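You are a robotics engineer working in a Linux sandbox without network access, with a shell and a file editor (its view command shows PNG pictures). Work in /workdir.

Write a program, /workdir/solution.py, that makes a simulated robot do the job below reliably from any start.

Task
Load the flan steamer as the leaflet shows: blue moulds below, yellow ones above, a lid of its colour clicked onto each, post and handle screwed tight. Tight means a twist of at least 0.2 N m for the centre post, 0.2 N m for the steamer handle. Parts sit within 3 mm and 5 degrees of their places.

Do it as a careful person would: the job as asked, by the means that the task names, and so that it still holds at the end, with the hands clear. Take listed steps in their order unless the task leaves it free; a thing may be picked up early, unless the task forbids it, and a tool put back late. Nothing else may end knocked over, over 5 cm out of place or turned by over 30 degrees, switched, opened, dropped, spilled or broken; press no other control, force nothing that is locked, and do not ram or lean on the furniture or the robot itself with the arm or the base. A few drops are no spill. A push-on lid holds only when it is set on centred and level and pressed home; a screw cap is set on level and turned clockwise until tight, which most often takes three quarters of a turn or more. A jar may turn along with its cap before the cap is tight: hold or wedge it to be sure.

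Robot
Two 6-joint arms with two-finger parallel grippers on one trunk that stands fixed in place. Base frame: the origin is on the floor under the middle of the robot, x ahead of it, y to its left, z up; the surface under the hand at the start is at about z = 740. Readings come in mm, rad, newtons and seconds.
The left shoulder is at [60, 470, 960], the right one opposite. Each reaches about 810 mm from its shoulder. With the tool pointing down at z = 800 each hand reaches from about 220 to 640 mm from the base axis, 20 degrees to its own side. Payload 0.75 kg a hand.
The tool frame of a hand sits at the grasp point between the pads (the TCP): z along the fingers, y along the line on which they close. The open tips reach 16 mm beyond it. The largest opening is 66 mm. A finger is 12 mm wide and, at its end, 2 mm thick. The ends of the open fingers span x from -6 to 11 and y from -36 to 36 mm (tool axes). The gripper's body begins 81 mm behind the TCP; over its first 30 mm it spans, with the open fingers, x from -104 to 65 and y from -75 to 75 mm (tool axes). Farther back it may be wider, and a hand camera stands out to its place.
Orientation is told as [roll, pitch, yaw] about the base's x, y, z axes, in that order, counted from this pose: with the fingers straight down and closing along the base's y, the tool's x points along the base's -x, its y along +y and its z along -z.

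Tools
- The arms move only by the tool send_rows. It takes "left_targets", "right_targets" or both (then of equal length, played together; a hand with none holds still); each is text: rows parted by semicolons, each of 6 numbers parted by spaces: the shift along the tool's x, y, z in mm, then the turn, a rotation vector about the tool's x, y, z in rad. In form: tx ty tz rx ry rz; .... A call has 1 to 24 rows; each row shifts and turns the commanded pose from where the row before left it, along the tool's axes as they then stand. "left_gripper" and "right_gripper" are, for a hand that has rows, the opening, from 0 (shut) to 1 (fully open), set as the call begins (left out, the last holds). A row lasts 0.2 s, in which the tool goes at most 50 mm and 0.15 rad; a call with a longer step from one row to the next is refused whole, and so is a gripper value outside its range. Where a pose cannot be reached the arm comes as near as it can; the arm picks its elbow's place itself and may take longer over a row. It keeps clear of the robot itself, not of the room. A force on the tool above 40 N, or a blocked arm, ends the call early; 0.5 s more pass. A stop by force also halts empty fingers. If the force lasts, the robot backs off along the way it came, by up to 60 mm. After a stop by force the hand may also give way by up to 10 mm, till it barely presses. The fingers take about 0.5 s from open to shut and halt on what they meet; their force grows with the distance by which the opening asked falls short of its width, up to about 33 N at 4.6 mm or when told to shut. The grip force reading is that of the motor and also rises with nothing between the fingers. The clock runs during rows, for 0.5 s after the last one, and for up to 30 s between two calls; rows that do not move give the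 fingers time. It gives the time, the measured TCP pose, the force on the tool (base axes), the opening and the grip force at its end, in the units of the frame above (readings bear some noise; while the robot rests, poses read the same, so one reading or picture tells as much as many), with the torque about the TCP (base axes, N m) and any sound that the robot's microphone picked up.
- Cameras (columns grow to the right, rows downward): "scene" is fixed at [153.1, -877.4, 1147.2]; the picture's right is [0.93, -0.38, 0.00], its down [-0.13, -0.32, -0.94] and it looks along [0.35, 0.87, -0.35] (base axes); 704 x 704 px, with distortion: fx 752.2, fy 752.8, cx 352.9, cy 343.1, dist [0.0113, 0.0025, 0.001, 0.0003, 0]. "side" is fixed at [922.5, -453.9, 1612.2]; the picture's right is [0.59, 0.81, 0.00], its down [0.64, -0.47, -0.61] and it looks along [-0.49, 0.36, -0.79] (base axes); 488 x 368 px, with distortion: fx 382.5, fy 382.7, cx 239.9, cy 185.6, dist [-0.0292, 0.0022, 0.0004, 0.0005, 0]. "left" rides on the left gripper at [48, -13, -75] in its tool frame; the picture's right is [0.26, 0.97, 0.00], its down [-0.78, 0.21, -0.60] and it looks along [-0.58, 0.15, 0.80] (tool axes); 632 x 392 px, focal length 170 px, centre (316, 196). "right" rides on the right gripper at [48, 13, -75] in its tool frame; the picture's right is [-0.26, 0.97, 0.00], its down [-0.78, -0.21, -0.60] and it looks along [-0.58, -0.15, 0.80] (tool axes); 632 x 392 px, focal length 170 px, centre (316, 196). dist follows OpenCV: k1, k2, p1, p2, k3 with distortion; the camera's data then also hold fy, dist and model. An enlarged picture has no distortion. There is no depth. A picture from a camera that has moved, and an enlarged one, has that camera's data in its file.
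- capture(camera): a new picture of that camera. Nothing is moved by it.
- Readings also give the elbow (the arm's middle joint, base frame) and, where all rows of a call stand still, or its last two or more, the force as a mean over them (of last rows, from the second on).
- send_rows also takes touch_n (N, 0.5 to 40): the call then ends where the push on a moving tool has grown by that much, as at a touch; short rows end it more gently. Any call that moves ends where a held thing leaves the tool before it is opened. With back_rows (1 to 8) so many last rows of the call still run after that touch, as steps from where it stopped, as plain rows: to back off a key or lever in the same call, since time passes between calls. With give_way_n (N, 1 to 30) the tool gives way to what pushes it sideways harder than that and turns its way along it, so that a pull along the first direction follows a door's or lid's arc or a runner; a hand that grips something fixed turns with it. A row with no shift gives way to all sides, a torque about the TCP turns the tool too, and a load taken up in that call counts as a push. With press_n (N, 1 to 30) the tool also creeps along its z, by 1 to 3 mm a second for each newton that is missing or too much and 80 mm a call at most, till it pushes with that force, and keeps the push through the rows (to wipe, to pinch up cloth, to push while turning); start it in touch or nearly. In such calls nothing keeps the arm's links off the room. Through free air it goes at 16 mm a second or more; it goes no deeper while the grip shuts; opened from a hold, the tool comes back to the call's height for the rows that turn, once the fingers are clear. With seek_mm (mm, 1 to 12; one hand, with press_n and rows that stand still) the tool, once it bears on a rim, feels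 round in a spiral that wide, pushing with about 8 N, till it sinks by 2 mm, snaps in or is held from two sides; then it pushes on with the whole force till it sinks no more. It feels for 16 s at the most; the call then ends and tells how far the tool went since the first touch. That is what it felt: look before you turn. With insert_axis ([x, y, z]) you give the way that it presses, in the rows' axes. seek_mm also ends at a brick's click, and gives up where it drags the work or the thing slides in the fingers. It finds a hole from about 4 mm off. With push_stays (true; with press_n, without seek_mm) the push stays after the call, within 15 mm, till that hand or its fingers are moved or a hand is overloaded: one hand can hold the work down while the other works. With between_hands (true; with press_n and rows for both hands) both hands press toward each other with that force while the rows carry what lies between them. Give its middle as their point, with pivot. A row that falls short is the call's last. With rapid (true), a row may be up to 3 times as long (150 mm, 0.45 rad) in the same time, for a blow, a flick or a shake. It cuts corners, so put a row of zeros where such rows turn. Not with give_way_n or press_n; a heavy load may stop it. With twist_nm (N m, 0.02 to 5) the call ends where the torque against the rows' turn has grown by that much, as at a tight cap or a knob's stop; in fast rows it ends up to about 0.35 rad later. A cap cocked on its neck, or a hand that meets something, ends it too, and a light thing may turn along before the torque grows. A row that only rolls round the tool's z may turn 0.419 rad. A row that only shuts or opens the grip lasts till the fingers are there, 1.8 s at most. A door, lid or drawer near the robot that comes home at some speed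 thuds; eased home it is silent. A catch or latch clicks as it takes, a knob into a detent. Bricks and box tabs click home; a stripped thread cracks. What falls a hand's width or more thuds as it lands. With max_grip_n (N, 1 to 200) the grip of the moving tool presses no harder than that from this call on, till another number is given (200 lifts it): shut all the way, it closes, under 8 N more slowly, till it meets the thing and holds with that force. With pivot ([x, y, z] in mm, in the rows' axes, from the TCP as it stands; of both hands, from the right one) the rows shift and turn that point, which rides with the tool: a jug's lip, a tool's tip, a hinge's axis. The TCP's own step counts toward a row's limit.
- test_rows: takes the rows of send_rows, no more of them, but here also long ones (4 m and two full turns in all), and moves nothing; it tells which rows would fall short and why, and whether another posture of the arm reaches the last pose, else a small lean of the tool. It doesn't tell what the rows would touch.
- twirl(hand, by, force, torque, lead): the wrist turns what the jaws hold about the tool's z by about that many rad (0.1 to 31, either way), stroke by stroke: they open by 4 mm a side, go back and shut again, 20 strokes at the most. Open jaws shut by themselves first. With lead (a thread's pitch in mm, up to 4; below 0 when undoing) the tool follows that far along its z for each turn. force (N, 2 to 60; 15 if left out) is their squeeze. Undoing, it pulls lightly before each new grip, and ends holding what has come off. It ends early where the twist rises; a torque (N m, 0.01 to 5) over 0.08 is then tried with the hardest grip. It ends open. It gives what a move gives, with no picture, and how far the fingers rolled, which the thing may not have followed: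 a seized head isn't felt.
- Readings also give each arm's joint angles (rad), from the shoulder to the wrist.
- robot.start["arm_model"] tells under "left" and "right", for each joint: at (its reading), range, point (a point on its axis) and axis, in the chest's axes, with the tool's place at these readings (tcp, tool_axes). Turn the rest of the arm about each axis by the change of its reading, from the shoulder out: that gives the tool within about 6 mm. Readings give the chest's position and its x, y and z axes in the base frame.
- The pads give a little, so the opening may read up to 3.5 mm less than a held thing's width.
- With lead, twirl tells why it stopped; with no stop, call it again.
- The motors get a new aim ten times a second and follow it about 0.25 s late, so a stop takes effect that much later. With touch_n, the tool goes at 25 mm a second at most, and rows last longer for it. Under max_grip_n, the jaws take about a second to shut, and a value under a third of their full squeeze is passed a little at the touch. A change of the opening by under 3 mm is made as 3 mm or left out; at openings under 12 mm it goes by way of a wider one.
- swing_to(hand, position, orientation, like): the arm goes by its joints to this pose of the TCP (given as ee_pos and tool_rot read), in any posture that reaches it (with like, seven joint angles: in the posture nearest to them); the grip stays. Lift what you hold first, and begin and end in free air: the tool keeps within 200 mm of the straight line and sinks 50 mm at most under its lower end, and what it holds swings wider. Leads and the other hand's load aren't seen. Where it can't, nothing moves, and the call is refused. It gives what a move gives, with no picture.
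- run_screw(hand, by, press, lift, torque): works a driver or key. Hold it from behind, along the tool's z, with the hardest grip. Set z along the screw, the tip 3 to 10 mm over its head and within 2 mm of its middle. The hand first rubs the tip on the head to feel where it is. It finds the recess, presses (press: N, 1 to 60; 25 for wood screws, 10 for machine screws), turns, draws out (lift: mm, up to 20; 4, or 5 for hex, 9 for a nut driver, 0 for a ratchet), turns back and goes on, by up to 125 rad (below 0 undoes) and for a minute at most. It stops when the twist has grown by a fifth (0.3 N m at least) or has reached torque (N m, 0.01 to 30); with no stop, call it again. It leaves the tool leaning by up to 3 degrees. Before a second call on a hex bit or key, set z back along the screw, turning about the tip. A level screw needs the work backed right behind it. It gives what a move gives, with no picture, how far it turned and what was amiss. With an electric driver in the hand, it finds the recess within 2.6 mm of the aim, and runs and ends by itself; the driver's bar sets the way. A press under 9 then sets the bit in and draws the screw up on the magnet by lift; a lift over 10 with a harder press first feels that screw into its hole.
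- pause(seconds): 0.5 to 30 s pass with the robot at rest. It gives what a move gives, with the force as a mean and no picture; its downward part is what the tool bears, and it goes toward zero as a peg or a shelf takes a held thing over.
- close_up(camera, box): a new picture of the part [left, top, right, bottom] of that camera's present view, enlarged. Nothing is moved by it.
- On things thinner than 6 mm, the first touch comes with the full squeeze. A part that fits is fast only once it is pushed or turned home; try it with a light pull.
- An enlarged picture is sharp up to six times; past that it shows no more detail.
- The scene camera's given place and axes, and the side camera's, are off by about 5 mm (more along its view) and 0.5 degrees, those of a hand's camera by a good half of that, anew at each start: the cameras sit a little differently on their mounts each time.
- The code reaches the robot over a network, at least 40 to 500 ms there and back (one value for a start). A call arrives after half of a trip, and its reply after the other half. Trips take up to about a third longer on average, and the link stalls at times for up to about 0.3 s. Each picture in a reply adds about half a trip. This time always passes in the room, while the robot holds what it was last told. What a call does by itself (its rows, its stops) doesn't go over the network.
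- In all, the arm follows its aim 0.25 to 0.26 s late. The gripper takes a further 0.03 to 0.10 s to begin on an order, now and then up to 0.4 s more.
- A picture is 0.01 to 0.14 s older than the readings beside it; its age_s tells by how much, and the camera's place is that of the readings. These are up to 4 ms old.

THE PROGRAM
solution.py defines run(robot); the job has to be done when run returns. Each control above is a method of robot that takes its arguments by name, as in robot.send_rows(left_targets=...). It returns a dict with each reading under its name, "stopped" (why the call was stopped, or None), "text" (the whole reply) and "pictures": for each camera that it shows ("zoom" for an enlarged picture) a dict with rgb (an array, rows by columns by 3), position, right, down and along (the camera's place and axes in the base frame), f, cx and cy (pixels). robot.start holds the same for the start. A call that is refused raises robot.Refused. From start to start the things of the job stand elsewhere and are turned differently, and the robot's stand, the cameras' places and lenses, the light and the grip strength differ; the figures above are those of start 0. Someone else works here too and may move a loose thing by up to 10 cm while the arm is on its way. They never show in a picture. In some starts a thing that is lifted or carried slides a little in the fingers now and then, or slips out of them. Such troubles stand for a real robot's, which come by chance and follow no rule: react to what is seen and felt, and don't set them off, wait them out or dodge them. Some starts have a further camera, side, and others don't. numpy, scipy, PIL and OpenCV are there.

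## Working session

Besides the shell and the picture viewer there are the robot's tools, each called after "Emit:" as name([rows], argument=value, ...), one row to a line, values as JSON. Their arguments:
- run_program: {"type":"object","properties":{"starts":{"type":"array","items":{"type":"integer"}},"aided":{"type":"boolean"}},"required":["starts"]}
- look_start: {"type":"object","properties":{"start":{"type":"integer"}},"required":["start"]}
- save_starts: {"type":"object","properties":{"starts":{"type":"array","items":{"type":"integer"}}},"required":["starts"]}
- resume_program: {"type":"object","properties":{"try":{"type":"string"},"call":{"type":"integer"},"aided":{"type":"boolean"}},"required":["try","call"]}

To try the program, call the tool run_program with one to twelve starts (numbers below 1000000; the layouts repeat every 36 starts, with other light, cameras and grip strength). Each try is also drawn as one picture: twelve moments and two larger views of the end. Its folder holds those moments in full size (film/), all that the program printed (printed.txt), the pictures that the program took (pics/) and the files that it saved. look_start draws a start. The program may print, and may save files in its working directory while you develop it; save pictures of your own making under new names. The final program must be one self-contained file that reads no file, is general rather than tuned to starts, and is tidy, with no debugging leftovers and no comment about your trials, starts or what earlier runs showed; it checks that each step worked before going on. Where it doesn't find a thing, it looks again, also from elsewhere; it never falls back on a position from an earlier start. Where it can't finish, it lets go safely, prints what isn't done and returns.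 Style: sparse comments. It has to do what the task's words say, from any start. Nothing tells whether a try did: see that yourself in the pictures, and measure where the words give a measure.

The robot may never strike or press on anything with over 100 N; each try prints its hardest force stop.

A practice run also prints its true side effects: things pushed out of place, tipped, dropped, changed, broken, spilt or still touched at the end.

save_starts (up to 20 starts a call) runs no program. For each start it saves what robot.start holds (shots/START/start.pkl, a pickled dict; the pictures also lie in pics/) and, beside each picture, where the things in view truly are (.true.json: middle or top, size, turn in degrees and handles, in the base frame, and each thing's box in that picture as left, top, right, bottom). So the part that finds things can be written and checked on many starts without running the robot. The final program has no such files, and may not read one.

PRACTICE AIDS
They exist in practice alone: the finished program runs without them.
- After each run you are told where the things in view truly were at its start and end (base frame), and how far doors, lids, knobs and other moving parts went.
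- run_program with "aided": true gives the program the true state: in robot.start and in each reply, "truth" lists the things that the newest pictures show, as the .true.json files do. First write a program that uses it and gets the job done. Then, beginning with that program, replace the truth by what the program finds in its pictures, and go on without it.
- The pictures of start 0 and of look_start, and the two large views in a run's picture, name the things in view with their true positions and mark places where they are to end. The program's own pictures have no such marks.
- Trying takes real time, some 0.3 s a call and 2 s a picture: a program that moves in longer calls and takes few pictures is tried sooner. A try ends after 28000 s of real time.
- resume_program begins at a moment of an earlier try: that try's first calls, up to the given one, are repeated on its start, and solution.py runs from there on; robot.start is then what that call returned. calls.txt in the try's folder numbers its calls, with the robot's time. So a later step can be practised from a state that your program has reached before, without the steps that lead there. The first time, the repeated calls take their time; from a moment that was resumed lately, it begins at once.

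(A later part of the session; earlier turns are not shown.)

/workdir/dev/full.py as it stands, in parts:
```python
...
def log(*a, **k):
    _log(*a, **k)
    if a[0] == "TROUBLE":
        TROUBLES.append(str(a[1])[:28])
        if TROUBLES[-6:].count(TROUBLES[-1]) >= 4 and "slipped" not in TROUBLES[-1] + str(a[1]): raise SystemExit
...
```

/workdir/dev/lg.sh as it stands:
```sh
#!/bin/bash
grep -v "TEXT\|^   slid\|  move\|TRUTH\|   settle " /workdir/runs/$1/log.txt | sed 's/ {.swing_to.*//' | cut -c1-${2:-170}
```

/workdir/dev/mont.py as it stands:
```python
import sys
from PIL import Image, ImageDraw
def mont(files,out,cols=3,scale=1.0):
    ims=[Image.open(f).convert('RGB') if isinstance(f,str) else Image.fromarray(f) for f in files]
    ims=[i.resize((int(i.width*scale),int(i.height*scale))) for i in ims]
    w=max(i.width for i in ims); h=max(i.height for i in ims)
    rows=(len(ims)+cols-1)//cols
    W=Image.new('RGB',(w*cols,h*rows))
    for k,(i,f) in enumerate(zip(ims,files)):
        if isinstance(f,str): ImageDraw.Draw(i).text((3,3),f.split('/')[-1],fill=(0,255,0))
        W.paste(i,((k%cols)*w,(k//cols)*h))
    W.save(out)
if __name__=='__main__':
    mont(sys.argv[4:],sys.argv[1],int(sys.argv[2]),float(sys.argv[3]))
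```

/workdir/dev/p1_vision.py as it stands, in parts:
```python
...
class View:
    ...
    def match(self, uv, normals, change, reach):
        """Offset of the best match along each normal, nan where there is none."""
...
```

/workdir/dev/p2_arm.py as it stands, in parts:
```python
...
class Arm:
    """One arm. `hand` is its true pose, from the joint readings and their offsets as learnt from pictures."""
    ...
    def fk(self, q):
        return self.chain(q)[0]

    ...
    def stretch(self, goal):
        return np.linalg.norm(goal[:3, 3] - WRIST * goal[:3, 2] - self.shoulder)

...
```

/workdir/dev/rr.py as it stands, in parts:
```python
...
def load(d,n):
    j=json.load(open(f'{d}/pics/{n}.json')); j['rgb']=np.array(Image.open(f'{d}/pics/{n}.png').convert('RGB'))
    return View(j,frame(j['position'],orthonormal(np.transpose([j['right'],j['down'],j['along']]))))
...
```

View /workdir/dev/m.png

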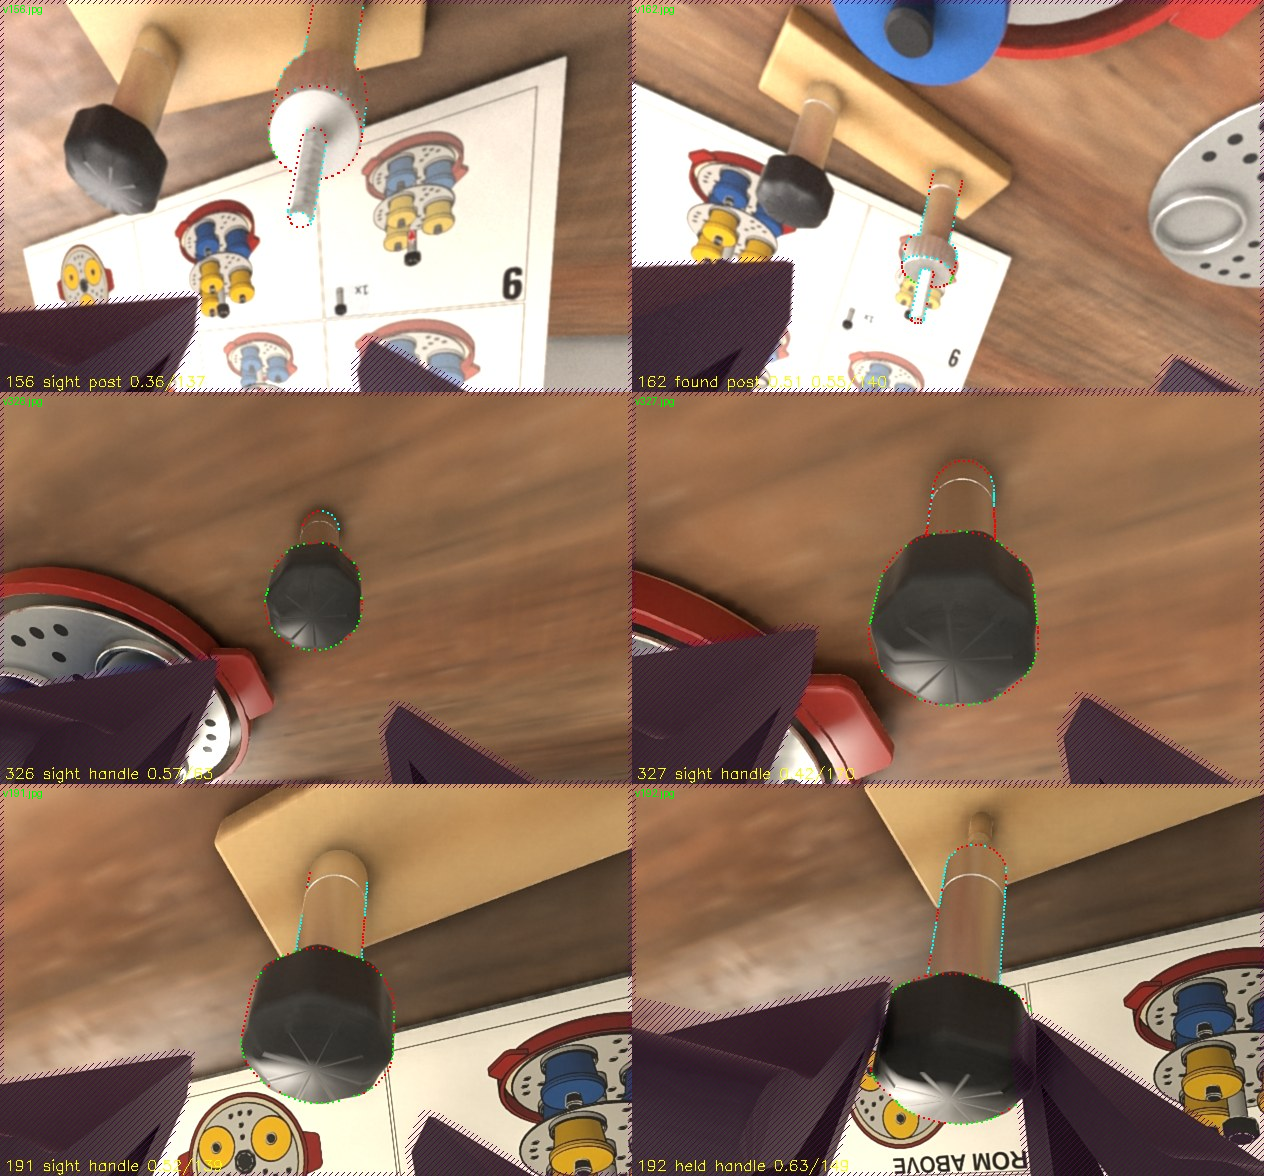

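```bash
cd /workdir/dev && ./lg.sh 022_start11 | sed -n '/MOUNT rack/,$p' | grep -v "family\|settled\|held\|   off" | head -70
```

```text
MOUNT rack [ 508.1 -173.6  742. ] right tilt 25.0 [ 0.  0. 18.]
  v027 sight rack | [ 510.6 -178.3  741.1] lean 0.1 yaw -32.1 sh 0.86 n 258
  v028 sight rack | [ 510.4 -178.9  740.3] lean 0.2 yaw -32.1 sh 0.94 n 299
gripped rack 21.1 27.0
   down 0 21.13 [0.2, -0.6, 1.9]
  v034 check rack | [441.4  88.3 758. ] lean 0.1 yaw -10.3 sh 0.82 n 289
   placed [ 0.1  0.7 -0.1  0.   0.  -0.1]
MARK setting a rack in its place call 87 t 90.8
ALIGN 10.33 0
gripped rack 20.8 27.2
   left to turn 0.35
MARK turning the rack call 100 t 110.5
ALIGN 0.31 1
MARK turning the rack call 102 t 112.7
MOUNT blue mould [ 333.1 -177.9  740.6] right tilt 15.0 [-26. -45.   3.]
  v040 sight blue mould | [ 337.  -180.7  739.9] lean 0.1 yaw -0.7 sh 0.89 n 220
  v041 sight blue mould | [ 336.4 -181.4  739.8] lean 0.1 yaw -0.7 sh 0.94 n 349
gripped blue mould 53.1 27.4
   down 0 -0.8 [-2.1, -0.8, 5.0]
  v052 check blue mould | [414.6  45.  760.4] lean 0.1 yaw 9.5 sh 0.85 n 252
   placed [ 1.2  1.4 -0.4  0.2  0.3 -0. ]
MARK setting a blue mould in its place call 123 t 137.4
MOUNT blue mould [585.9 172.7 741.6] left tilt 15.0 [52.  0.  3.]
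  v053 sight blue mould | [590.4 176.  736.8] lean 0.2 yaw -0.3 sh 0.60 n 214
  v054 found yellow lid 0.11 | [771.5 139.9 736. ] lean 1.0 yaw -2.5 sh 0.20 n 162
  v055 sight blue mould | [589.1 175.5 739.3] lean 0.2 yaw -0.4 sh 0.91 n 345
gripped blue mould 53.5 26.7
   down 0 -2.33 [0.8, -0.8, 2.8]
  v070 check blue mould | [489.1  90.2 760.5] lean 0.0 yaw -10.6 sh 0.57 n 252
   placed [ 0.8  0.1 -1.4  0.2  0.7  0. ]
MARK setting a blue mould in its place call 149 t 165.2
MOUNT blue mould [419.9 239.4 742. ] left tilt 15.0 [-26.  45.   3.]
  v071 sight blue mould | [422.6 250.3 738.1] lean 0.1 yaw 0.5 sh 0.55 n 214
TROUBLE the blue mould is not where it was
  v072 found blue lid 0.61 | [427.  247.  760.5] lean 126.3 yaw -10.9 sh 1.00 n 90
  v073 found blue mould 0.61 | [412.4 246.6 793.9] lean 151.5 yaw -58.3 sh 0.99 n 76
MARK setting a blue mould in its place call 160 t 180.8
TROUBLE the blue mould can't be taken where it lies
  v074 found blue mould 0.51 | [422.6 249.4 734.7] lean 0.5 yaw -0.4 sh 0.62 n 151
  v075 found blue mould 0.54 | [409.2 251.  802.2] lean 153.4 yaw 22.6 sh 0.87 n 71
  v076 found blue mould 0.53 | [422.2 248.5 735.5] lean 0.4 yaw 1.5 sh 0.66 n 148
  v077 found blue mould 0.48 | [422.9 248.6 735.4] lean 0.4 yaw -7.8 sh 0.61 n 176
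  v078 found blue mould 0.49 | [420.7 248.  737.1] lean 0.5 yaw -5.4 sh 0.63 n 191
  v079 found blue mould 0.48 | [426.1 249.  736.9] lean 0.4 yaw -0.0 sh 0.60 n 146
  v080 found blue mould 0.33 | [666.9  55.  797. ] lean 148.9 yaw -40.0 sh 0.34 n 85
  v081 found blue lid 0.60 | [413.5 594.3 739.2] lean 1.2 yaw -0.3 sh 0.96 n 53
  v082 found blue mould 0.53 | [422.  251.5 739.5] lean 0.2 yaw -1.0 sh 0.64 n 130
  v083 found blue mould 0.69 | [421.4 249.7 742. ] lean 0.6 yaw 0.6 sh 0.78 n 203
MARK setting a blue mould in its place call 213 t 327.0
MOUNT blue mould [421.4 249.7 742. ] left tilt 15.0 [-26.  45.   3.]
  v084 sight blue mould | [422.3 250.8 740.1] lean 0.3 yaw 0.6 sh 0.52 n 227
TROUBLE the blue mould is not where it was
  v085 found blue mould 0.51 | [423.2 251.5 735.1] lean 0.5 yaw 0.2 sh 0.61 n 162
  v086 found blue mould 0.63 | [411.  250.9 802.6] lean 153.4 yaw 40.3 sh 0.97 n 74
MARK setting a blue mould in its place call 224 t 348.3
TROUBLE the blue mould can't be taken where it lies
  v087 found blue mould 0.51 | [423.7 251.  735.7] lean 0.4 yaw 0.0 sh 0.62 n 160
  v088 found blue mould 0.65 | [411.4 251.5 802. ] lean 153.2 yaw 38.7 sh 1.00 n 70
MARK setting a blue mould in its place call 233 t 386.7
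TROUBLE the blue mould can't be taken where it lies
  v089 found blue mould 0.49 | [423.7 250.3 735.3] lean 0.4 yaw -0.1 sh 0.60 n 162
  v090 found blue mould 0.63 | [411.3 251.3 803.5] lean 153.7 yaw 42.0 sh 0.98 n 75
MARK setting a blue mould in its place call 242 t 426.3
TROUBLE the blue mould can't be taken where it lies
```

```bash
cd /workdir/dev && ./lg.sh 022_start17 | tail -62
```

```text
   press 21 [-1.2  4.1 -0.9] [5.9, -3.6, 21.0] True
MARK setting a blue lid in its place call 279 t 289.0
MOUNT blue lid [436.  515.6 739.1] left tilt 10.0 [ 0.   0.  40.3]
  v133 sight blue lid | [423.  521.7 738. ] lean 0.3 yaw 0.0 sh 0.95 n 146
  v134 sight blue lid | [422.4 522.2 737.9] lean 0.5 yaw 0.1 sh 0.88 n 195
  v135 sight blue lid | [423.1 522.2 738.3] lean 0.5 yaw 0.2 sh 0.87 n 191
gripped blue lid 14.6 29.1
  v136 held blue lid | [426.9 524.6 764.9] lean 0.5 yaw -0.6 sh 0.97 n 127
  v137 held blue lid | [417.2 131.3 822.8] lean 2.2 yaw -46.7 sh 0.92 n 102
  v138 family rack 3 | [442.2  85.8 757.4] lean 1.5 yaw 1.6 sh 0.49 n 238
TROUBLE the steamer is not where it was
  v139 held blue lid | [417.2 133.  868.2] lean 1.4 yaw -46.4 sh 0.89 n 98
  v140 held blue lid | [301.1 192.4 794.3] lean 0.5 yaw -54.6 sh 0.97 n 127
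   touch 7 6.64 [0.4, -1.0, 3.0]
   touch 1 1.3 [-2.8, 4.8, 3.4]
   touch -4 0.02 [-1.1, 3.1, 16.6]
MARK setting a blue lid in its place call 303 t 313.7
MOUNT blue lid [302.9 190.6 740. ] left tilt 10.0 [ 0.   0.  40.3]
  v141 pan | [444.5  85.2 739.5] lean 0.6 yaw -0.0 sh 0.61 n 236
  v142 pan | [444.8  85.4 739.5] lean 0.5 yaw -0.0 sh 0.67 n 220
heading 1.6
  v143 sight blue lid | [302.7 191.  739.9] lean 0.6 yaw -55.0 sh 0.87 n 151
  v144 sight blue lid | [302.4 190.4 740.7] lean 0.6 yaw -55.1 sh 0.89 n 193
gripped blue lid 14.6 29.0
  v145 held blue lid | [305.4 190.5 765.2] lean 0.6 yaw -55.1 sh 0.92 n 129
  v146 held blue lid | [415.6 126.9 824.2] lean 1.2 yaw -47.5 sh 0.88 n 101
  v147 family rack 3 | [442.2  85.5 756.6] lean 1.3 yaw 0.8 sh 0.44 n 220
TROUBLE the steamer is not where it was
  v148 held blue lid | [415.8 130.2 870.5] lean 1.4 yaw -47.2 sh 0.93 n 100
  v149 held blue lid | [300.8 192.4 795.1] lean 0.2 yaw -54.8 sh 0.96 n 127
   touch 7 6.58 [0.6, -0.8, 1.8]
   touch 1 1.18 [-1.8, 4.3, 2.0]
   touch -4 0.17 [-0.8, 0.1, 13.9]
MARK setting a blue lid in its place call 328 t 337.8
MOUNT blue lid [302.  191.6 740.2] left tilt 10.0 [ 0.   0.  40.3]
  v150 pan | [444.8  86.4 739.2] lean 0.4 yaw -0.0 sh 0.63 n 230
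  v151 pan | [445.1  86.5 739.4] lean 0.3 yaw -0.0 sh 0.66 n 219
heading 1.54
  v152 sight blue lid | [302.6 190.7 740.8] lean 0.8 yaw -54.9 sh 0.84 n 149
  v153 sight blue lid | [301.7 191.6 740.1] lean 0.5 yaw -54.9 sh 0.89 n 194
gripped blue lid 14.6 29.0
  v154 held blue lid | [305.  189.8 766.6] lean 1.0 yaw -55.0 sh 0.92 n 129
  v155 held blue lid | [416.6 126.2 822.8] lean 1.1 yaw -47.8 sh 0.85 n 104
  v156 family rack 3 | [442.5  86.1 757.1] lean 1.3 yaw 0.8 sh 0.46 n 224
TROUBLE the steamer is not where it was
  v157 held blue lid | [418.  127.2 866.2] lean 1.1 yaw -47.3 sh 0.91 n 97
  v158 held blue lid | [299.9 191.2 795.1] lean 0.5 yaw -55.1 sh 0.96 n 128
   touch 7 7.61 [0.2, -1.2, 2.0]
   touch 1 1.06 [-2.2, 3.3, 1.3]
   touch -4 0.37 [-4.6, 7.0, 12.8]
MARK setting a blue lid in its place call 353 t 360.9
MOUNT blue lid [301.5 191.2 740.4] left tilt 10.0 [ 0.   0.  40.3]
  v159 pan | [444.9  86.6 739.8] lean 0.3 yaw -0.0 sh 0.61 n 233
  v160 pan | [445.   86.7 739.8] lean 0.3 yaw -0.0 sh 0.66 n 218
heading 1.59
  v161 sight blue lid | [302.3 191.2 740.8] lean 0.8 yaw -55.0 sh 0.88 n 152
  v162 sight blue lid | [302.6 190.3 739. ] lean 0.7 yaw -54.8 sh 0.71 n 193
gripped blue lid 14.6 28.4
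  v163 held blue lid | [303.3 193.4 764.9] lean 0.6 yaw -54.1 sh 0.93 n 125
  v164 held blue lid | [415.9 128.3 820.5] lean 0.7 yaw -47.3 sh 0.82 n 101
  v165 family rack 3 | [442.4  86.6 756.5] lean 1.4 yaw 1.9 sh 0.43 n 218
TROUBLE the steamer is not where it was
```

```bash
cd /workdir/dev && R=../runs/022_start11; Q=../runs/022_start17; python mont.py m.png 2 1.0 $R/v071.jpg $R/v074.jpg $R/v073.jpg $R/v070.jpg $Q/v138.jpg $Q/v165.jpg
```

```text
(no output)
```

View /workdir/dev/m.png

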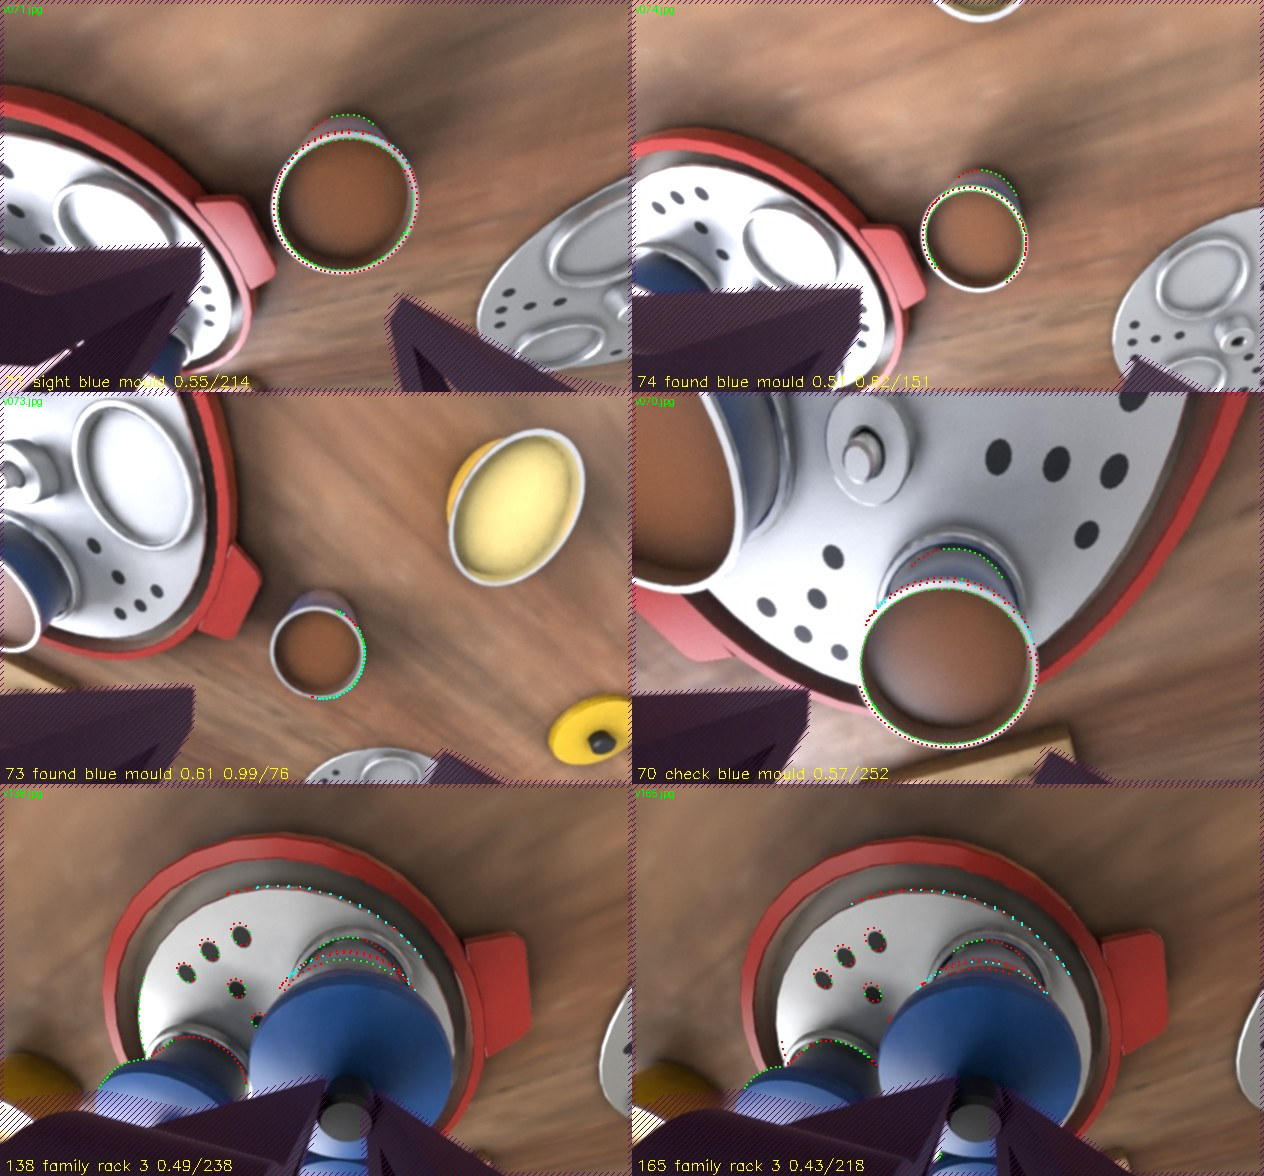

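```bash
cd /workdir/dev && ./lg.sh 022_start14 | sed -n '/MOUNT rack/,/MOUNT blue mould/p' | head -52; ./lg.sh 022_start14 | grep -B7 -A3 "TROUBLE the steamer"; echo ======; ./lg.sh 022_start4 | grep -B3 -A2 "TROUBLE"
```

```text
MOUNT rack [ 495.5 -163.4  740.7] right tilt 25.0 [ 0.  0. 18.]
  v036 family pan 1 | [435.6  80.1 742.2] lean 0.1 yaw -4.0 sh 0.88 n 322
  v037 family pan 1 | [436.8  80.6 742. ] lean 0.0 yaw -3.9 sh 0.90 n 283
  v038 sight rack | [ 502.5 -160.   738.3] lean 0.5 yaw -41.5 sh 0.87 n 251
  v039 sight rack | [ 503.3 -159.7  738.6] lean 0.5 yaw -41.5 sh 0.90 n 295
gripped rack 21.1 33.2
  v040 held rack | [ 507.4 -160.8  759. ] lean 0.6 yaw -41.6 sh 0.90 n 231
TROUBLE the rack can't be set down as it is held
  v041 held rack | [ 504.8 -162.1  800.3] lean 1.3 yaw -41.5 sh 0.85 n 237
   touch 7 4.23 [-0.2, 0.5, 0.5]
   touch 1 -2.82 [-5.3, -1.8, 2.7]
   touch -4 -3.14 [-5.0, -2.6, 5.6]
   touch -9 -3.67 [-6.3, -5.1, 11.2]
  v042 found rack 0.92 | [ 502.  -165.3  740. ] lean 0.6 yaw -42.3 sh 0.92 n 318
MARK setting a rack in its place call 118 t 140.8
MOUNT rack [ 502.4 -165.2  740. ] right tilt 30.0 [ 0.  0. 18.]
  v043 family pan 1 | [436.   81.2 740.6] lean 0.1 yaw -3.9 sh 0.87 n 305
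  v044 family pan 1 | [437.2  82.  741.2] lean 0.1 yaw -3.9 sh 0.89 n 279
  v045 sight rack | [ 508.  -163.   738.8] lean 0.6 yaw -42.7 sh 0.91 n 234
  v046 sight rack | [ 508.9 -163.5  738.7] lean 0.5 yaw -42.7 sh 0.90 n 259
gripped rack 20.3 33.2
  v047 held rack | [ 509.7 -166.2  758.6] lean 0.9 yaw -41.3 sh 0.87 n 208
  v048 held rack | [435.2  78.9 800.5] lean 1.0 yaw -8.0 sh 0.46 n 237
  v049 family pan 3 | [437.2  82.  740. ] lean 0.0 yaw -3.9 sh 0.00 n 0
   off [-1.  -1.  41.6 -0.7  0.5]
  v050 held rack | [436.8  82.5 798.6] lean 0.5 yaw -7.7 sh 0.46 n 237
   off [ 0.6  2.5 39.8  0.3 -0.1]
  v051 held rack | [436.2  79.  791.2] lean 0.8 yaw -7.8 sh 0.48 n 237
   off [-0.  -0.9 32.3 -0.3 -0.2]
  v052 held rack | [436.2  79.  791.2] lean 0.8 yaw -7.8 sh 0.48 n 237
   off [-0.  -0.9 32.3 -0.3 -0.2]
  v053 held rack | [436.   79.4 791.8] lean 0.6 yaw -7.8 sh 0.48 n 237
   off [-0.2 -0.6 33.  -0.2 -0.1]
   down 0 21.97 [-5.1, -7.4, 4.0]
  v054 held rack | [437.4  82.8 761.4] lean 3.2 yaw -7.8 sh 0.47 n 225
   off [ 1.1  2.4  2.6  0.6 -0.4]
  v055 check rack | [438.   81.7 759.5] lean 0.1 yaw -7.8 sh 0.41 n 279
   placed [ 0.9 -0.3  0.5 -0.1 -0.   1.1]
TROUBLE the rack doesn't sit in its place
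  v056 found rack 0.96 | [438.4  79.3 759.1] lean 0.2 yaw 3.6 sh 0.96 n 253
MARK setting a rack in its place call 154 t 186.9
MARK setting a rack in its place call 154 t 186.9
  v057 family rack 1 | [439.9  77.6 758.4] lean 0.6 yaw 3.4 sh 0.92 n 246
ALIGN -7.45 0
  v058 family rack 1 | [439.5  78.9 757.8] lean 0.3 yaw 3.5 sh 0.99 n 188
  v059 family rack 1 | [440.4  79.3 758. ] lean 0.4 yaw 3.6 sh 0.97 n 215
gripped rack 21.1 32.9
  v060 family rack 1 | [440.   78.6 757.9] lean 0.5 yaw -4.3 sh 0.96 n 193
   left to turn 0.36
MARK turning the rack call 166 t 204.3
  v061 family rack 1 | [439.1  77.3 758.5] lean 0.5 yaw -4.5 sh 0.91 n 237
ALIGN 0.48 1
gripped yellow mould 51.1 33.2
  v215 held yellow mould | [ 462.1 -433.7  764.3] lean 0.8 yaw -1.6 sh 0.98 n 311
  v216 held yellow mould | [399.9  39.5 868.1] lean 0.7 yaw 56.8 sh 0.85 n 234
  v217 family rack 3 | [431.6  76.5 849.5] lean 1.3 yaw -3.3 sh 0.71 n 187
   off [-3.2  6.5 14.6  1.7 -0.1]
  v218 held yellow mould | [395.4  28.9 856.2] lean 2.3 yaw 56.9 sh 0.91 n 267
  v219 family rack 4 | [433.2  73.  849.5] lean 1.3 yaw -2.8 sh 0.29 n 274
TROUBLE the steamer is not where it was
  v220 held yellow mould | [395.2  28.8 899.5] lean 2.7 yaw 56.7 sh 0.87 n 303
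  v221 held yellow mould | [ 393.3 -125.7  789.4] lean 0.8 yaw 50.0 sh 0.95 n 318
   touch 7 3.01 [-0.2, 0.0, 0.8]
======
MARK setting a yellow lid in its place call 511 t 705.6
MOUNT yellow lid [764.7 415.1 742.6] left tilt 40.0 [ 0.   0.  40.3]
  v236 sight yellow lid | [764.8 413.2 743.5] lean 2.4 yaw -0.2 sh 0.47 n 179
TROUBLE the yellow lid is not where it was
  v237 found yellow lid 0.96 | [764.8 414.1 746. ] lean 1.0 yaw 0.0 sh 0.99 n 123
MARK setting a yellow lid in its place call 520 t 721.5
MOUNT yellow lid [764.1 414.5 744.8] left tilt 40.0 [ 0.   0.  40.3]
  v238 sight yellow lid | [766.8 414.4 741.3] lean 0.3 yaw -0.2 sh 0.42 n 177
TROUBLE the yellow lid is not where it was
  v239 found yellow lid 0.93 | [760.9 414.7 742.6] lean 0.5 yaw -0.0 sh 0.97 n 121
MARK setting a yellow lid in its place call 528 t 737.5
MOUNT yellow lid [760.6 414.9 742.1] left tilt 35.0 [ 0.   0.  40.3]
  v240 sight yellow lid | [765.7 414.5 739.9] lean 0.3 yaw 0.1 sh 0.44 n 174
TROUBLE the yellow lid is not where it was
  v241 found yellow lid 0.93 | [760.7 414.1 742.7] lean 0.5 yaw -0.1 sh 0.96 n 120
MARK setting a yellow lid in its place call 536 t 751.4
```

```bash
cd /workdir/dev && ./lg.sh 022_start6 | grep -B8 -A14 "TROUBLE the \(rack\|handle slipped\)";  ./lg.sh 022_start6 | tail -22
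```

```text
MARK finding the parts call 56 t 48.9
MOUNT rack [ 575.  -157.5  741.9] right tilt 25.0 [ 0.  0. 18.]
  v030 family pan 1 | [431.   98.6 739.9] lean 0.3 yaw 1.8 sh 0.89 n 300
  v031 family pan 1 | [430.5  97.8 739.4] lean 0.3 yaw 2.2 sh 0.91 n 264
  v032 sight rack | [ 572.5 -143.5  740.4] lean 0.3 yaw 14.9 sh 0.86 n 197
  v033 sight rack | [ 572.6 -143.3  740.1] lean 0.3 yaw 14.8 sh 0.70 n 177
gripped rack 21.1 31.5
  v034 held rack | [ 571.6 -144.7  760. ] lean 0.7 yaw 14.3 sh 0.80 n 111
TROUBLE the rack can't be set down as it is held
  v035 held rack | [ 571.2 -144.7  803.1] lean 0.8 yaw 14.4 sh 0.78 n 111
   touch 7 7.05 [-0.6, 0.1, 1.2]
   touch 1 0.4 [0.4, 0.3, 0.4]
   touch -4 0.01 [-8.8, -5.9, 5.3]
  v036 found rack 0.97 | [ 572.7 -145.6  740.6] lean 0.6 yaw 14.0 sh 0.97 n 321
MARK setting a rack in its place call 81 t 77.7
MOUNT rack [ 573.  -145.5  740.5] right tilt 25.0 [ 0.  0. 18.]
  v037 family pan 1 | [431.7  97.8 740.6] lean 0.2 yaw 2.4 sh 0.86 n 310
  v038 family pan 1 | [431.2  98.  741. ] lean 0.2 yaw 2.5 sh 0.90 n 269
  v039 sight rack | [ 573.8 -143.2  740.2] lean 0.3 yaw 14.1 sh 0.86 n 195
  v040 sight rack | [ 574.1 -143.4  740.3] lean 0.2 yaw 14.1 sh 0.71 n 185
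gripped rack 21.1 30.8
  v041 held rack | [ 572.1 -145.2  759.7] lean 0.5 yaw 14.0 sh 0.80 n 108
  v042 held rack | [429.4  98.5 806.2] lean 0.6 yaw 42.8 sh 0.84 n 132
--
   twists [0.41, 0.45]
MARK tightening the post call 378 t 428.3
RELAY handle [586.6  28.4 755.9] left [600.  215.9 740. ]
  v194 sight handle | [581.1  24.9 753.7] lean 0.2 yaw 0.1 sh 0.50 n 92
  v195 sight handle | [579.6  25.2 754.3] lean 0.3 yaw 0.1 sh 0.57 n 160
  v196 sight handle | [579.6  24.2 754.5] lean 0.4 yaw 0.5 sh 0.53 n 152
  v197 sight handle | [579.6  24.9 754.2] lean 0.4 yaw 1.9 sh 0.48 n 149
gripped handle 34.6 31.2
TROUBLE the handle slipped out of the fingers
  v198 found handle 0.75 | [578.2  24.2 753.4] lean 0.4 yaw 7.6 sh 0.75 n 78
MARK bringing the handle within reach call 395 t 443.9
RELAY handle [578.2  24.2 753.4] left [600.  215.9 740. ]
  v199 sight handle | [579.   24.4 752.3] lean 0.2 yaw 7.6 sh 0.55 n 82
  v200 sight handle | [577.4  24.5 754.6] lean 0.6 yaw 9.3 sh 0.56 n 149
gripped handle 34.6 31.1
  v201 held handle | [575.4  25.9 776. ] lean 1.8 yaw 9.5 sh 0.63 n 139
  v202 held handle | [602.7 219.3 795.7] lean 0.1 yaw 25.6 sh 0.77 n 145
   touch 7 5.76 [-0.6, 1.4, 1.5]
   touch 1 0.96 [-6.0, 3.0, 1.3]
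   touch -4 -0.75 [-7.0, 3.3, 6.2]
MARK bringing the handle within reach call 412 t 461.4
MOUNT rack [489.2 324.  742.4] left tilt 15.0 [ 0.  0. 68.]
  v203 family rack 1 | [437.6  86.3 759.1] lean 0.3 yaw 2.0 sh 0.83 n 575
TROUBLE the handle is not where it was
  v334 found handle 0.58 | [638.7 246.7 757.1] lean 48.4 yaw 5.9 sh 0.58 n 71
MARK setting a handle in its place call 644 t 738.5
RELAY handle [638.7 246.7 757.1] left [564.  322.9 740. ]
  v335 sight handle | [639.2 243.8 755.8] lean 45.0 yaw 4.5 sh 0.48 n 50
  v336 found yellow mould -0.03 | [755.3 223.1 735.5] lean 2.0 yaw 0.5 sh 0.26 n 144
  v337 found blue mould 0.09 | [709.7 217.  741.8] lean 1.1 yaw -0.0 sh 0.27 n 180
  v338 sight handle | [630.2 240.5 746.1] lean 34.1 yaw 5.3 sh 0.55 n 85
  v339 sight handle | [632.6 241.6 750.9] lean 37.5 yaw 7.3 sh 0.53 n 97
gripped handle 34.3 31.3
  v340 held handle | [632.8 241.4 774.8] lean 38.2 yaw 8.2 sh 0.43 n 63
  v341 held handle | [566.2 323.7 793.7] lean 2.9 yaw -49.9 sh 0.33 n 66
  v342 found yellow mould 0.07 | [692.8 326.6 735.4] lean 1.8 yaw -4.9 sh 0.15 n 271
   touch 7 5.22 [-0.2, -0.3, 1.2]
   touch 1 -0.77 [-11.5, 3.3, 0.4]
   touch -4 -2.8 [12.8, -4.0, -3.1]
   touch -9 -9.79 [-10.8, 3.4, 0.5]
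   touch -14 -11.6 [13.1, -2.4, -2.4]
MARK setting a handle in its place call 668 t 791.9
MOUNT handle [564.9 323.2 728.4] left tilt 15.0 [ 0.  0. 24.]
  v343 sight handle | [583.1 306.1 739.9] lean 0.0 yaw -50.3 sh 0.08 n 95
TROUBLE the handle is not where it was
```

```bash
cd /workdir/dev && R=../runs/022_start14; Q=../runs/022_start4; S=../runs/022_start6; python mont.py m.png 3 0.68 $R/v048.jpg $R/v218.jpg $R/v219.jpg $Q/v236.jpg $Q/v238.jpg $S/v334.jpg $S/v339.jpg $S/v341.jpg $S/v343.jpg;  grep -A12 "v217 " $R/log.txt | cut -c1-200; grep -B1 -A14 "v040 held rack" $R/log.txt | cut -c1-200|head -8
```

```text
  v217 family rack 3 | [431.6  76.5 849.5] lean 1.3 yaw -3.3 sh 0.71 n 187
   off [-3.2  6.5 14.6  1.7 -0.1]
  move r 2 [-7.8 -4.4 -7.8] dq [ 6. -8. 37.  1. -4. -4.] by [-10.  -2.  14.   0.   0.   0.] F [8.0, 10.2, -0.6]
  v218 held yellow mould | [395.4  28.9 856.2] lean 2.3 yaw 56.9 sh 0.91 n 267
   slid [-0.2  0.   0.1 -0.  -0.1 -0.1] w 51.1
  v219 family rack 4 | [433.2  73.  849.5] lean 1.3 yaw -2.8 sh 0.29 n 274
TROUBLE the steamer is not where it was
  move r 4 [ 0.5  1.  -1.9] dq [ 0.  7. -9.  2.  2. -1.] by [   0.  -12. -126.    0.  139.    0.] F [0.3, 0.6, -6.2]
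  v220 held yellow mould | [395.2  28.8 899.5] lean 2.7 yaw 56.7 sh 0.87 n 303
   slid [ 0.   0.   0.1 -0.   0.   0. ] w 51.1
  move r 7 [-2.6  3.1 -5.5] dq [  9.  18. -12.  -3.   7.   9.] by [-187. -346. 1002.    0. -703.  -51.] F [4.2, 5.3, -4.1]
  v221 held yellow mould | [ 393.3 -125.7  789.4] lean 0.8 yaw 50.0 sh 0.95 n 318
   slid [ 0.1 -0.   0.   0.   0.  -0. ] w 51.1
  move r 3 [-1.1 -1.6 -4.5] dq [-1.  8. -1.  0.  3. -3.] by [  0. -53.   1.   0.  52.   0.] F [4.1, 3.5, -5.7]
  v040 held rack | [ 507.4 -160.8  759. ] lean 0.6 yaw -41.6 sh 0.90 n 231
   slid [-4.2 -3.1  2.2  0.2 -0.5  0.1] w 21.1
TROUBLE the rack can't be set down as it is held
  move r 4 [-1.  -1.3 -3.3] dq [ 0.  5.  1. -3.  2.  1.] by [  0. -87. -15.   0. 102.   0.] F [0.6, -0.1, -3.9]
  v041 held rack | [ 504.8 -162.1  800.3] lean 1.3 yaw -41.5 sh 0.85 n 237
   slid [-0.1  0.  -0.  -0.   0.  -0. ] w 21.1
  move r 6 [-1.1 -0.3 -2.8] dq [ 0.  5. -1.  1.  2.  0.] by [   0.  103.   14.    0. -117.    0.] F [-0.2, 0.5, 0.5]
```

View /workdir/dev/m.png

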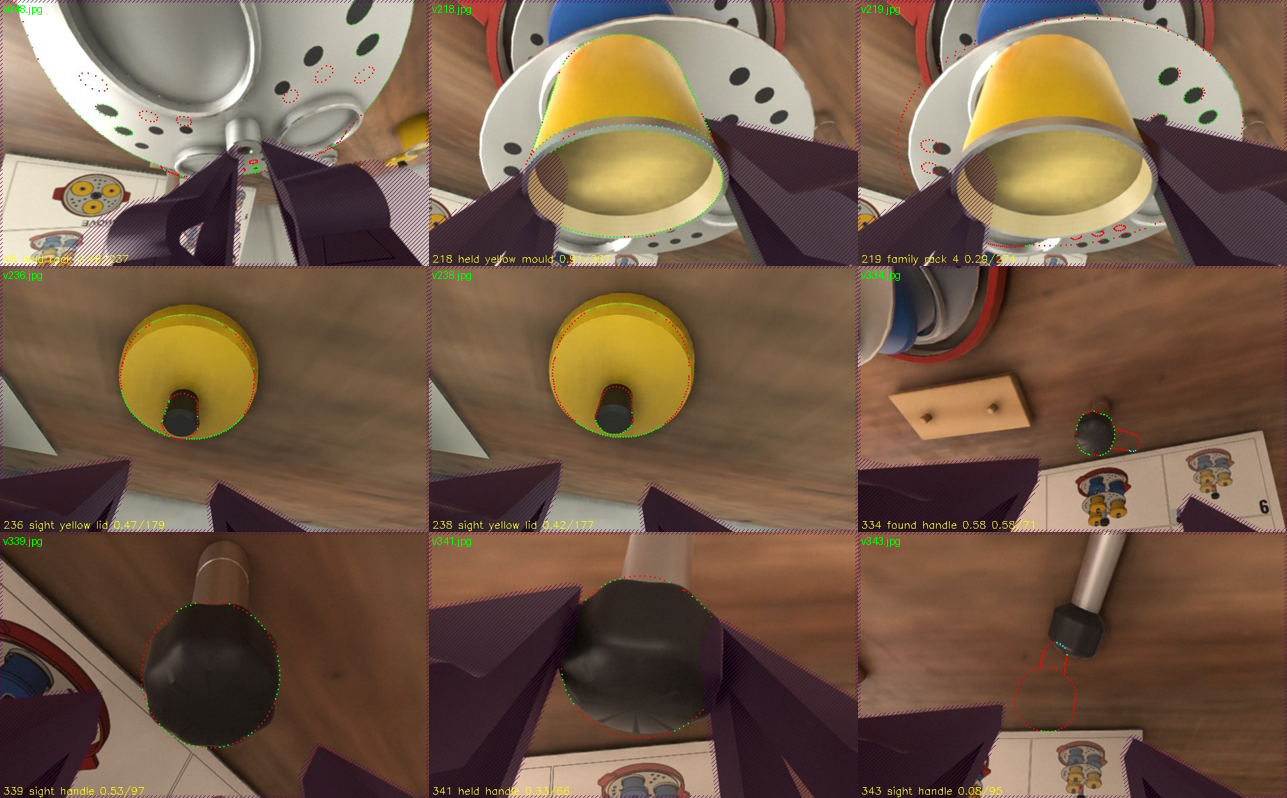

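```bash
cd /workdir/dev && grep -l "slipped" ../runs/*/log.txt; for f in $(grep -l "slipped" ../runs/*/log.txt); do echo == $f; grep -B3 "TROUBLE.*slipped" $f | cut -c1-230; done; echo; grep -B14 "v217 " ../runs/022_start14/log.txt | grep move | cut -c1-200; cat > ms.py <<'E'
import re,sys,numpy as np
np.set_printoptions(linewidth=200,suppress=True,precision=1)
for d in sys.argv[1:]:
    R=[]
    for l in open(d+'/log.txt'):
        m=re.match(r'  move (.) (\d+) \[(.*?)\] dq \[(.*?)\] by \[(.*?)\] F \[(.*?)\]',l)
        if m: R.append((m[1],*[np.array(m[i].replace(',',' ').split(),float) for i in (3,4,5,6)]))
    for a in 'lr':
        S=[r for r in R if r[0]==a and np.abs(r[3]).max()<80]
        e=np.array([np.hypot(*r[1][:2]) for r in S]); z=np.array([r[1][2] for r in S])
        if len(e): print(d[-8:],a,len(e),'xy pct50/90/max',np.percentile(e,[50,90,100]),'z',np.percentile(z,[0,10,50,90,100]),'dq rms',np.sqrt((np.array([r[2] for r in S])**2).mean(0)))
E
python ms.py ../runs/022_start*
```

```text
../runs/019_start0/log.txt
../runs/020_start0/log.txt
../runs/022_start6/log.txt
== ../runs/019_start0/log.txt
  move l 3 [-1.1  0.6  0.6] dq [ 0. -4.  4.  9.  2. -3.] by [  0.  70.   2.   0. -76.   0.] F [1.9, -1.1, 2.5]
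gripped blue mould 54.9 33.1
  TEXT 159.9 ['stopped in row 3 (left hand): the held thing left the tool; the commanded pose is now the measured one'] ['stopped in row 3 (left hand)']
TROUBLE the blue mould slipped out of the fingers
== ../runs/020_start0/log.txt
  v029 held rack | [ 503.9 -180.2  761.3] lean 1.0 yaw -37.0 sh 0.95 n 240
   slid [-0.1  0.4 -0.  -0.  -0.1  0. ] w 20.7
  TEXT 99.4 ['stopped in row 7 (right hand): the held thing left the tool; the commanded pose is now the measured one'] ['stopped in row 7 (right hand)']
TROUBLE the rack slipped out of the fingers
== ../runs/022_start6/log.txt
  move l 3 [1.2 1.3 1.5] dq [-4. -5.  5.  6. -4. -8.] by [  7.  35.  42. -26. -81.  46.] F [0.9, -0.6, 2.2]
gripped handle 34.6 31.2
  TEXT 439.8 ['stopped in row 3 (left hand): the held thing left the tool; the commanded pose is now the measured one'] ['stopped in row 3 (left hand)']
TROUBLE the handle slipped out of the fingers

  move l 11 [-3.2 -1.   2.2] dq [ -0. -15.   5.   2.   6.  -3.] by [-1034.  -671.   749.   -17.   136.    43.] F [-0.3, -0.8, -3.4]
  move r 10 [-2.8 -1.4  1.9] dq [ -5. -15.  18.   7. -12.  -5.] by [ 413.  573.   19. -176. -913.  342.] F [-4.6, -0.9, 2.0]
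  move r 3 [-0.9 -0.1  0.5] dq [  0.  -6.  13.  -9. -17.  14.] by [ -5. 101. -15. -38. -61.  28.] F [-3.2, -1.5, 2.4]
  move r 3 [ 0.9 -0.3 -1. ] dq [ 0.  4. -2. -3. -3.  1.] by [  0.  78. -12. -44. -48.  41.] F [-5.0, -1.1, 1.5]
  move r 3 [-0.2 -0.9  1.2] dq [  0.  -4.   2. -11.   1.  16.] by [  0. -67.  -6.  48.  71. -51.] F [0.3, -0.7, -4.8]
  move r 17 [-8.9  3.6 -5.2] dq [ 13.  -4.  24.   6. -15.   4.] by [  825.   466. -1260.   195.   774.  -379.] F [-7.6, -10.5, -2.6]
2_start1 l 96 xy pct50/90/max [1.2 3.  4.7] z [-9.5 -2.3 -0.   1.4  7.9] dq rms [2.  3.9 7.4 4.1 5.5 5.5]
2_start1 r 19 xy pct50/90/max [1.7 3.4 5. ] z [-4.5 -3.5  1.   5.   6. ] dq rms [1.4 6.  7.1 3.7 5.9 4.5]
_start11 l 9 xy pct50/90/max [1.3 1.7 1.9] z [-2.2 -1.9 -1.3 -0.6  0.1] dq rms [1.9 4.4 5.8 1.9 4.6 2.4]
_start11 r 11 xy pct50/90/max [2.  2.6 3.4] z [-6.8 -3.1 -0.4  1.2  1.6] dq rms [1.9 4.8 7.2 4.1 7.8 3.5]
_start14 l 71 xy pct50/90/max [1.5 3.1 7.7] z [-3.5 -2.4  0.1  2.5  5.1] dq rms [2.4 4.3 7.4 4.4 6.8 5.4]
_start14 r 46 xy pct50/90/max [1.8 3.1 9. ] z [-7.8 -4.   0.   4.5 11.5] dq rms [2.  5.8 9.2 5.6 6.1 7. ]
_start17 l 30 xy pct50/90/max [1.4 2.8 3.7] z [-3.2 -2.5  0.1  1.8  4.4] dq rms [1.8 4.7 4.7 8.6 4.8 9.3]
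_start17 r 25 xy pct50/90/max [1.5 2.6 3.7] z [-6.8 -2.8 -0.3  2.2  3.8] dq rms [1.9 5.9 7.1 4.2 6.9 4.2]
2_start2 l 81 xy pct50/90/max [1.3 2.9 5. ] z [-5.3 -2.6  0.1  2.2  4.5] dq rms [1.7 4.6 7.  3.4 5.8 3.5]
2_start2 r 37 xy pct50/90/max [1.4 2.6 3.9] z [-6.  -3.3 -0.7  2.1  5.6] dq rms [1.9 6.  9.1 6.4 7.1 6. ]
2_start4 l 92 xy pct50/90/max [1.2 2.7 5.1] z [-7.2 -2.1  0.   2.1  7. ] dq rms [2.2 4.5 6.6 4.6 5.5 5.4]
2_start4 r 14 xy pct50/90/max [1.7 2.3 2.4] z [-3.7 -1.7  0.6  3.8  5.4] dq rms [2.  4.  4.1 4.7 4.3 5.1]
2_start6 l 83 xy pct50/90/max [1.2 2.6 4.2] z [-6.2 -1.9 -0.1  1.8  3.5] dq rms [2.2 3.7 5.8 4.3 5.5 4.7]
2_start6 r 49 xy pct50/90/max [1.7 3.2 4.7] z [-5.8 -2.9 -0.1  3.3  7.7] dq rms [2.1 4.4 7.5 4.8 6.7 4.8]
2_start9 l 29 xy pct50/90/max [1.1 2.3 3. ] z [-3.3 -2.  -0.6  1.9  2.6] dq rms [2.2 3.3 4.5 3.7 3.9 4.5]
2_start9 r 31 xy pct50/90/max [1.5 3.5 4. ] z [-6.2 -2.6  0.1  3.8  9.6] dq rms [1.8 4.3 6.  3.5 6.6 3.7]
```

```bash
cd /workdir/dev && cat > k1.py <<'E'
import pickle
exec(open('p1_vision.py').read()); exec(open('p2_arm.py').read())
record=log=lambda *a,**k:None
class R: start=pickle.load(open('../shots/0/start.pkl','rb'))
a=Arm(R,'left'); print(a.limits, a.points)
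for e in (-0.1,0,0.1,0.14,0.2,0.3,0.4,0.5,0.6,0.8):
    q=a.q.copy(); q[2]=e; print(e,round(a.stretch(a.fk(q)),1))
E
python k1.py; for n in 1 2 4 6 9 11 14 17; do echo -n "$n: "; grep "^heading" ../runs/022_start$n/log.txt | awk '{printf "%s ",$2}'; echo; done; for n in 1 2 4 6 14; do echo "== $n"; grep -B3 "^ALIGN" ../runs/022_start$n/log.txt | grep "family\|ALIGN" | grep -B1 ALIGN | grep -o "yaw [-0-9.]*\|ALIGN.*" | tr '\n' ' '; echo; done
```

```text
[[-3.05433  3.05433]
 [-1.81514  1.22173]
 [ 0.03491  3.10669]
 [-3.05433  3.05433]
 [-1.8326   2.19911]
 [-3.05433  3.05433]] [[  59.91199522  470.1239624   912.        ]
 [  59.91199522  470.1239624   960.        ]
 [ 138.25078895  373.15529016 1239.3       ]
 [ 263.31277894  218.20530255 1220.5       ]
 [ 325.84377394  140.73030875 1211.1       ]
 [ 324.24305407  142.52966861 1106.3       ]]
-0.1 599.1
0 602.8
0.1 605.0
0.14 605.5
0.2 605.8
0.3 604.9
0.4 602.6
0.5 598.8
0.6 593.5
0.8 578.4
1: -0.11 1.67 
2: 0.79 0.75 
4: 0.31 -0.73 
6: 1.84 -3.92 
9: -3.04 0.5 
11: -0.57 0.67 
14: -4.0 -0.53 -1.33 
17: -2.35 2.42 1.6 1.54 1.59 
== 1
yaw -35.0 ALIGN 34.85 0 yaw -0.0 ALIGN -0.07 1 ALIGN -2.18 0 ALIGN -1.48 1 yaw -40.0 ALIGN 39.88 0 yaw -0.1 ALIGN -0.02 1 ALIGN -4.58 0 ALIGN -0.02 1 
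== 2
yaw -13.9 ALIGN 14.69 0 yaw 0.9 ALIGN -0.07 1 ALIGN 0.24 0 yaw -9.6 ALIGN 10.34 0 yaw 0.5 ALIGN 0.3 1 ALIGN -7.52 0 ALIGN 0.44 1 
== 4
yaw 49.8 ALIGN -49.5 0 yaw 0.5 ALIGN -0.23 1 ALIGN -5.72 0 ALIGN -2.17 1 yaw -26.3 ALIGN 26.63 0 yaw 0.1 ALIGN 0.19 1 ALIGN -1.6 0 
== 6
yaw 45.7 ALIGN -43.82 0 yaw 1.7 ALIGN 0.18 1 ALIGN -3.8 0 ALIGN -1.22 1 yaw 1.8 ALIGN -0.01 0 ALIGN -4.69 0 ALIGN -1.86 1 
== 14
yaw 3.4 ALIGN -7.45 0 yaw -4.5 ALIGN 0.48 1 ALIGN -5.06 0 ALIGN 0.31 1 yaw 5.1 ALIGN -9.06 0 yaw -3.7 ALIGN -0.31 1 yaw 3.5 ALIGN -7.54 0 ALIGN -0.43 1 
```

```bash
cd /workdir/dev && F=""; for n in 14 6 9 17; do for v in $(grep -B1 "^heading" ../runs/022_start$n/log.txt | grep -o "v[0-9][0-9][0-9]" | head -2); do F="$F ../runs/022_start$n/$v.jpg"; done; done; python mont.py m.png 4 0.55 $F; python - <<'E'
import pickle,glob
print([[t['yaw'] for t in pickle.load(open(f,'rb')).get('truth',[]) if 'pan' in t['name']] for f in glob.glob('/workdir/shots/*/start.pkl')])
import json
print([[t['yaw'] for t in json.load(open(f)) if 'pan' in t['name']] for f in glob.glob('/workdir/shots/*/pics/000_scene.true.json')])
E
```

```text
[[], [], [], [], [], [], [], [], [], [], [], [], [], [], [], [], [], [], [], []]Traceback (most recent call last):
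  File "<stdin>", line 4, in <module>
TypeError: string indices must be integers, not 'str'
```

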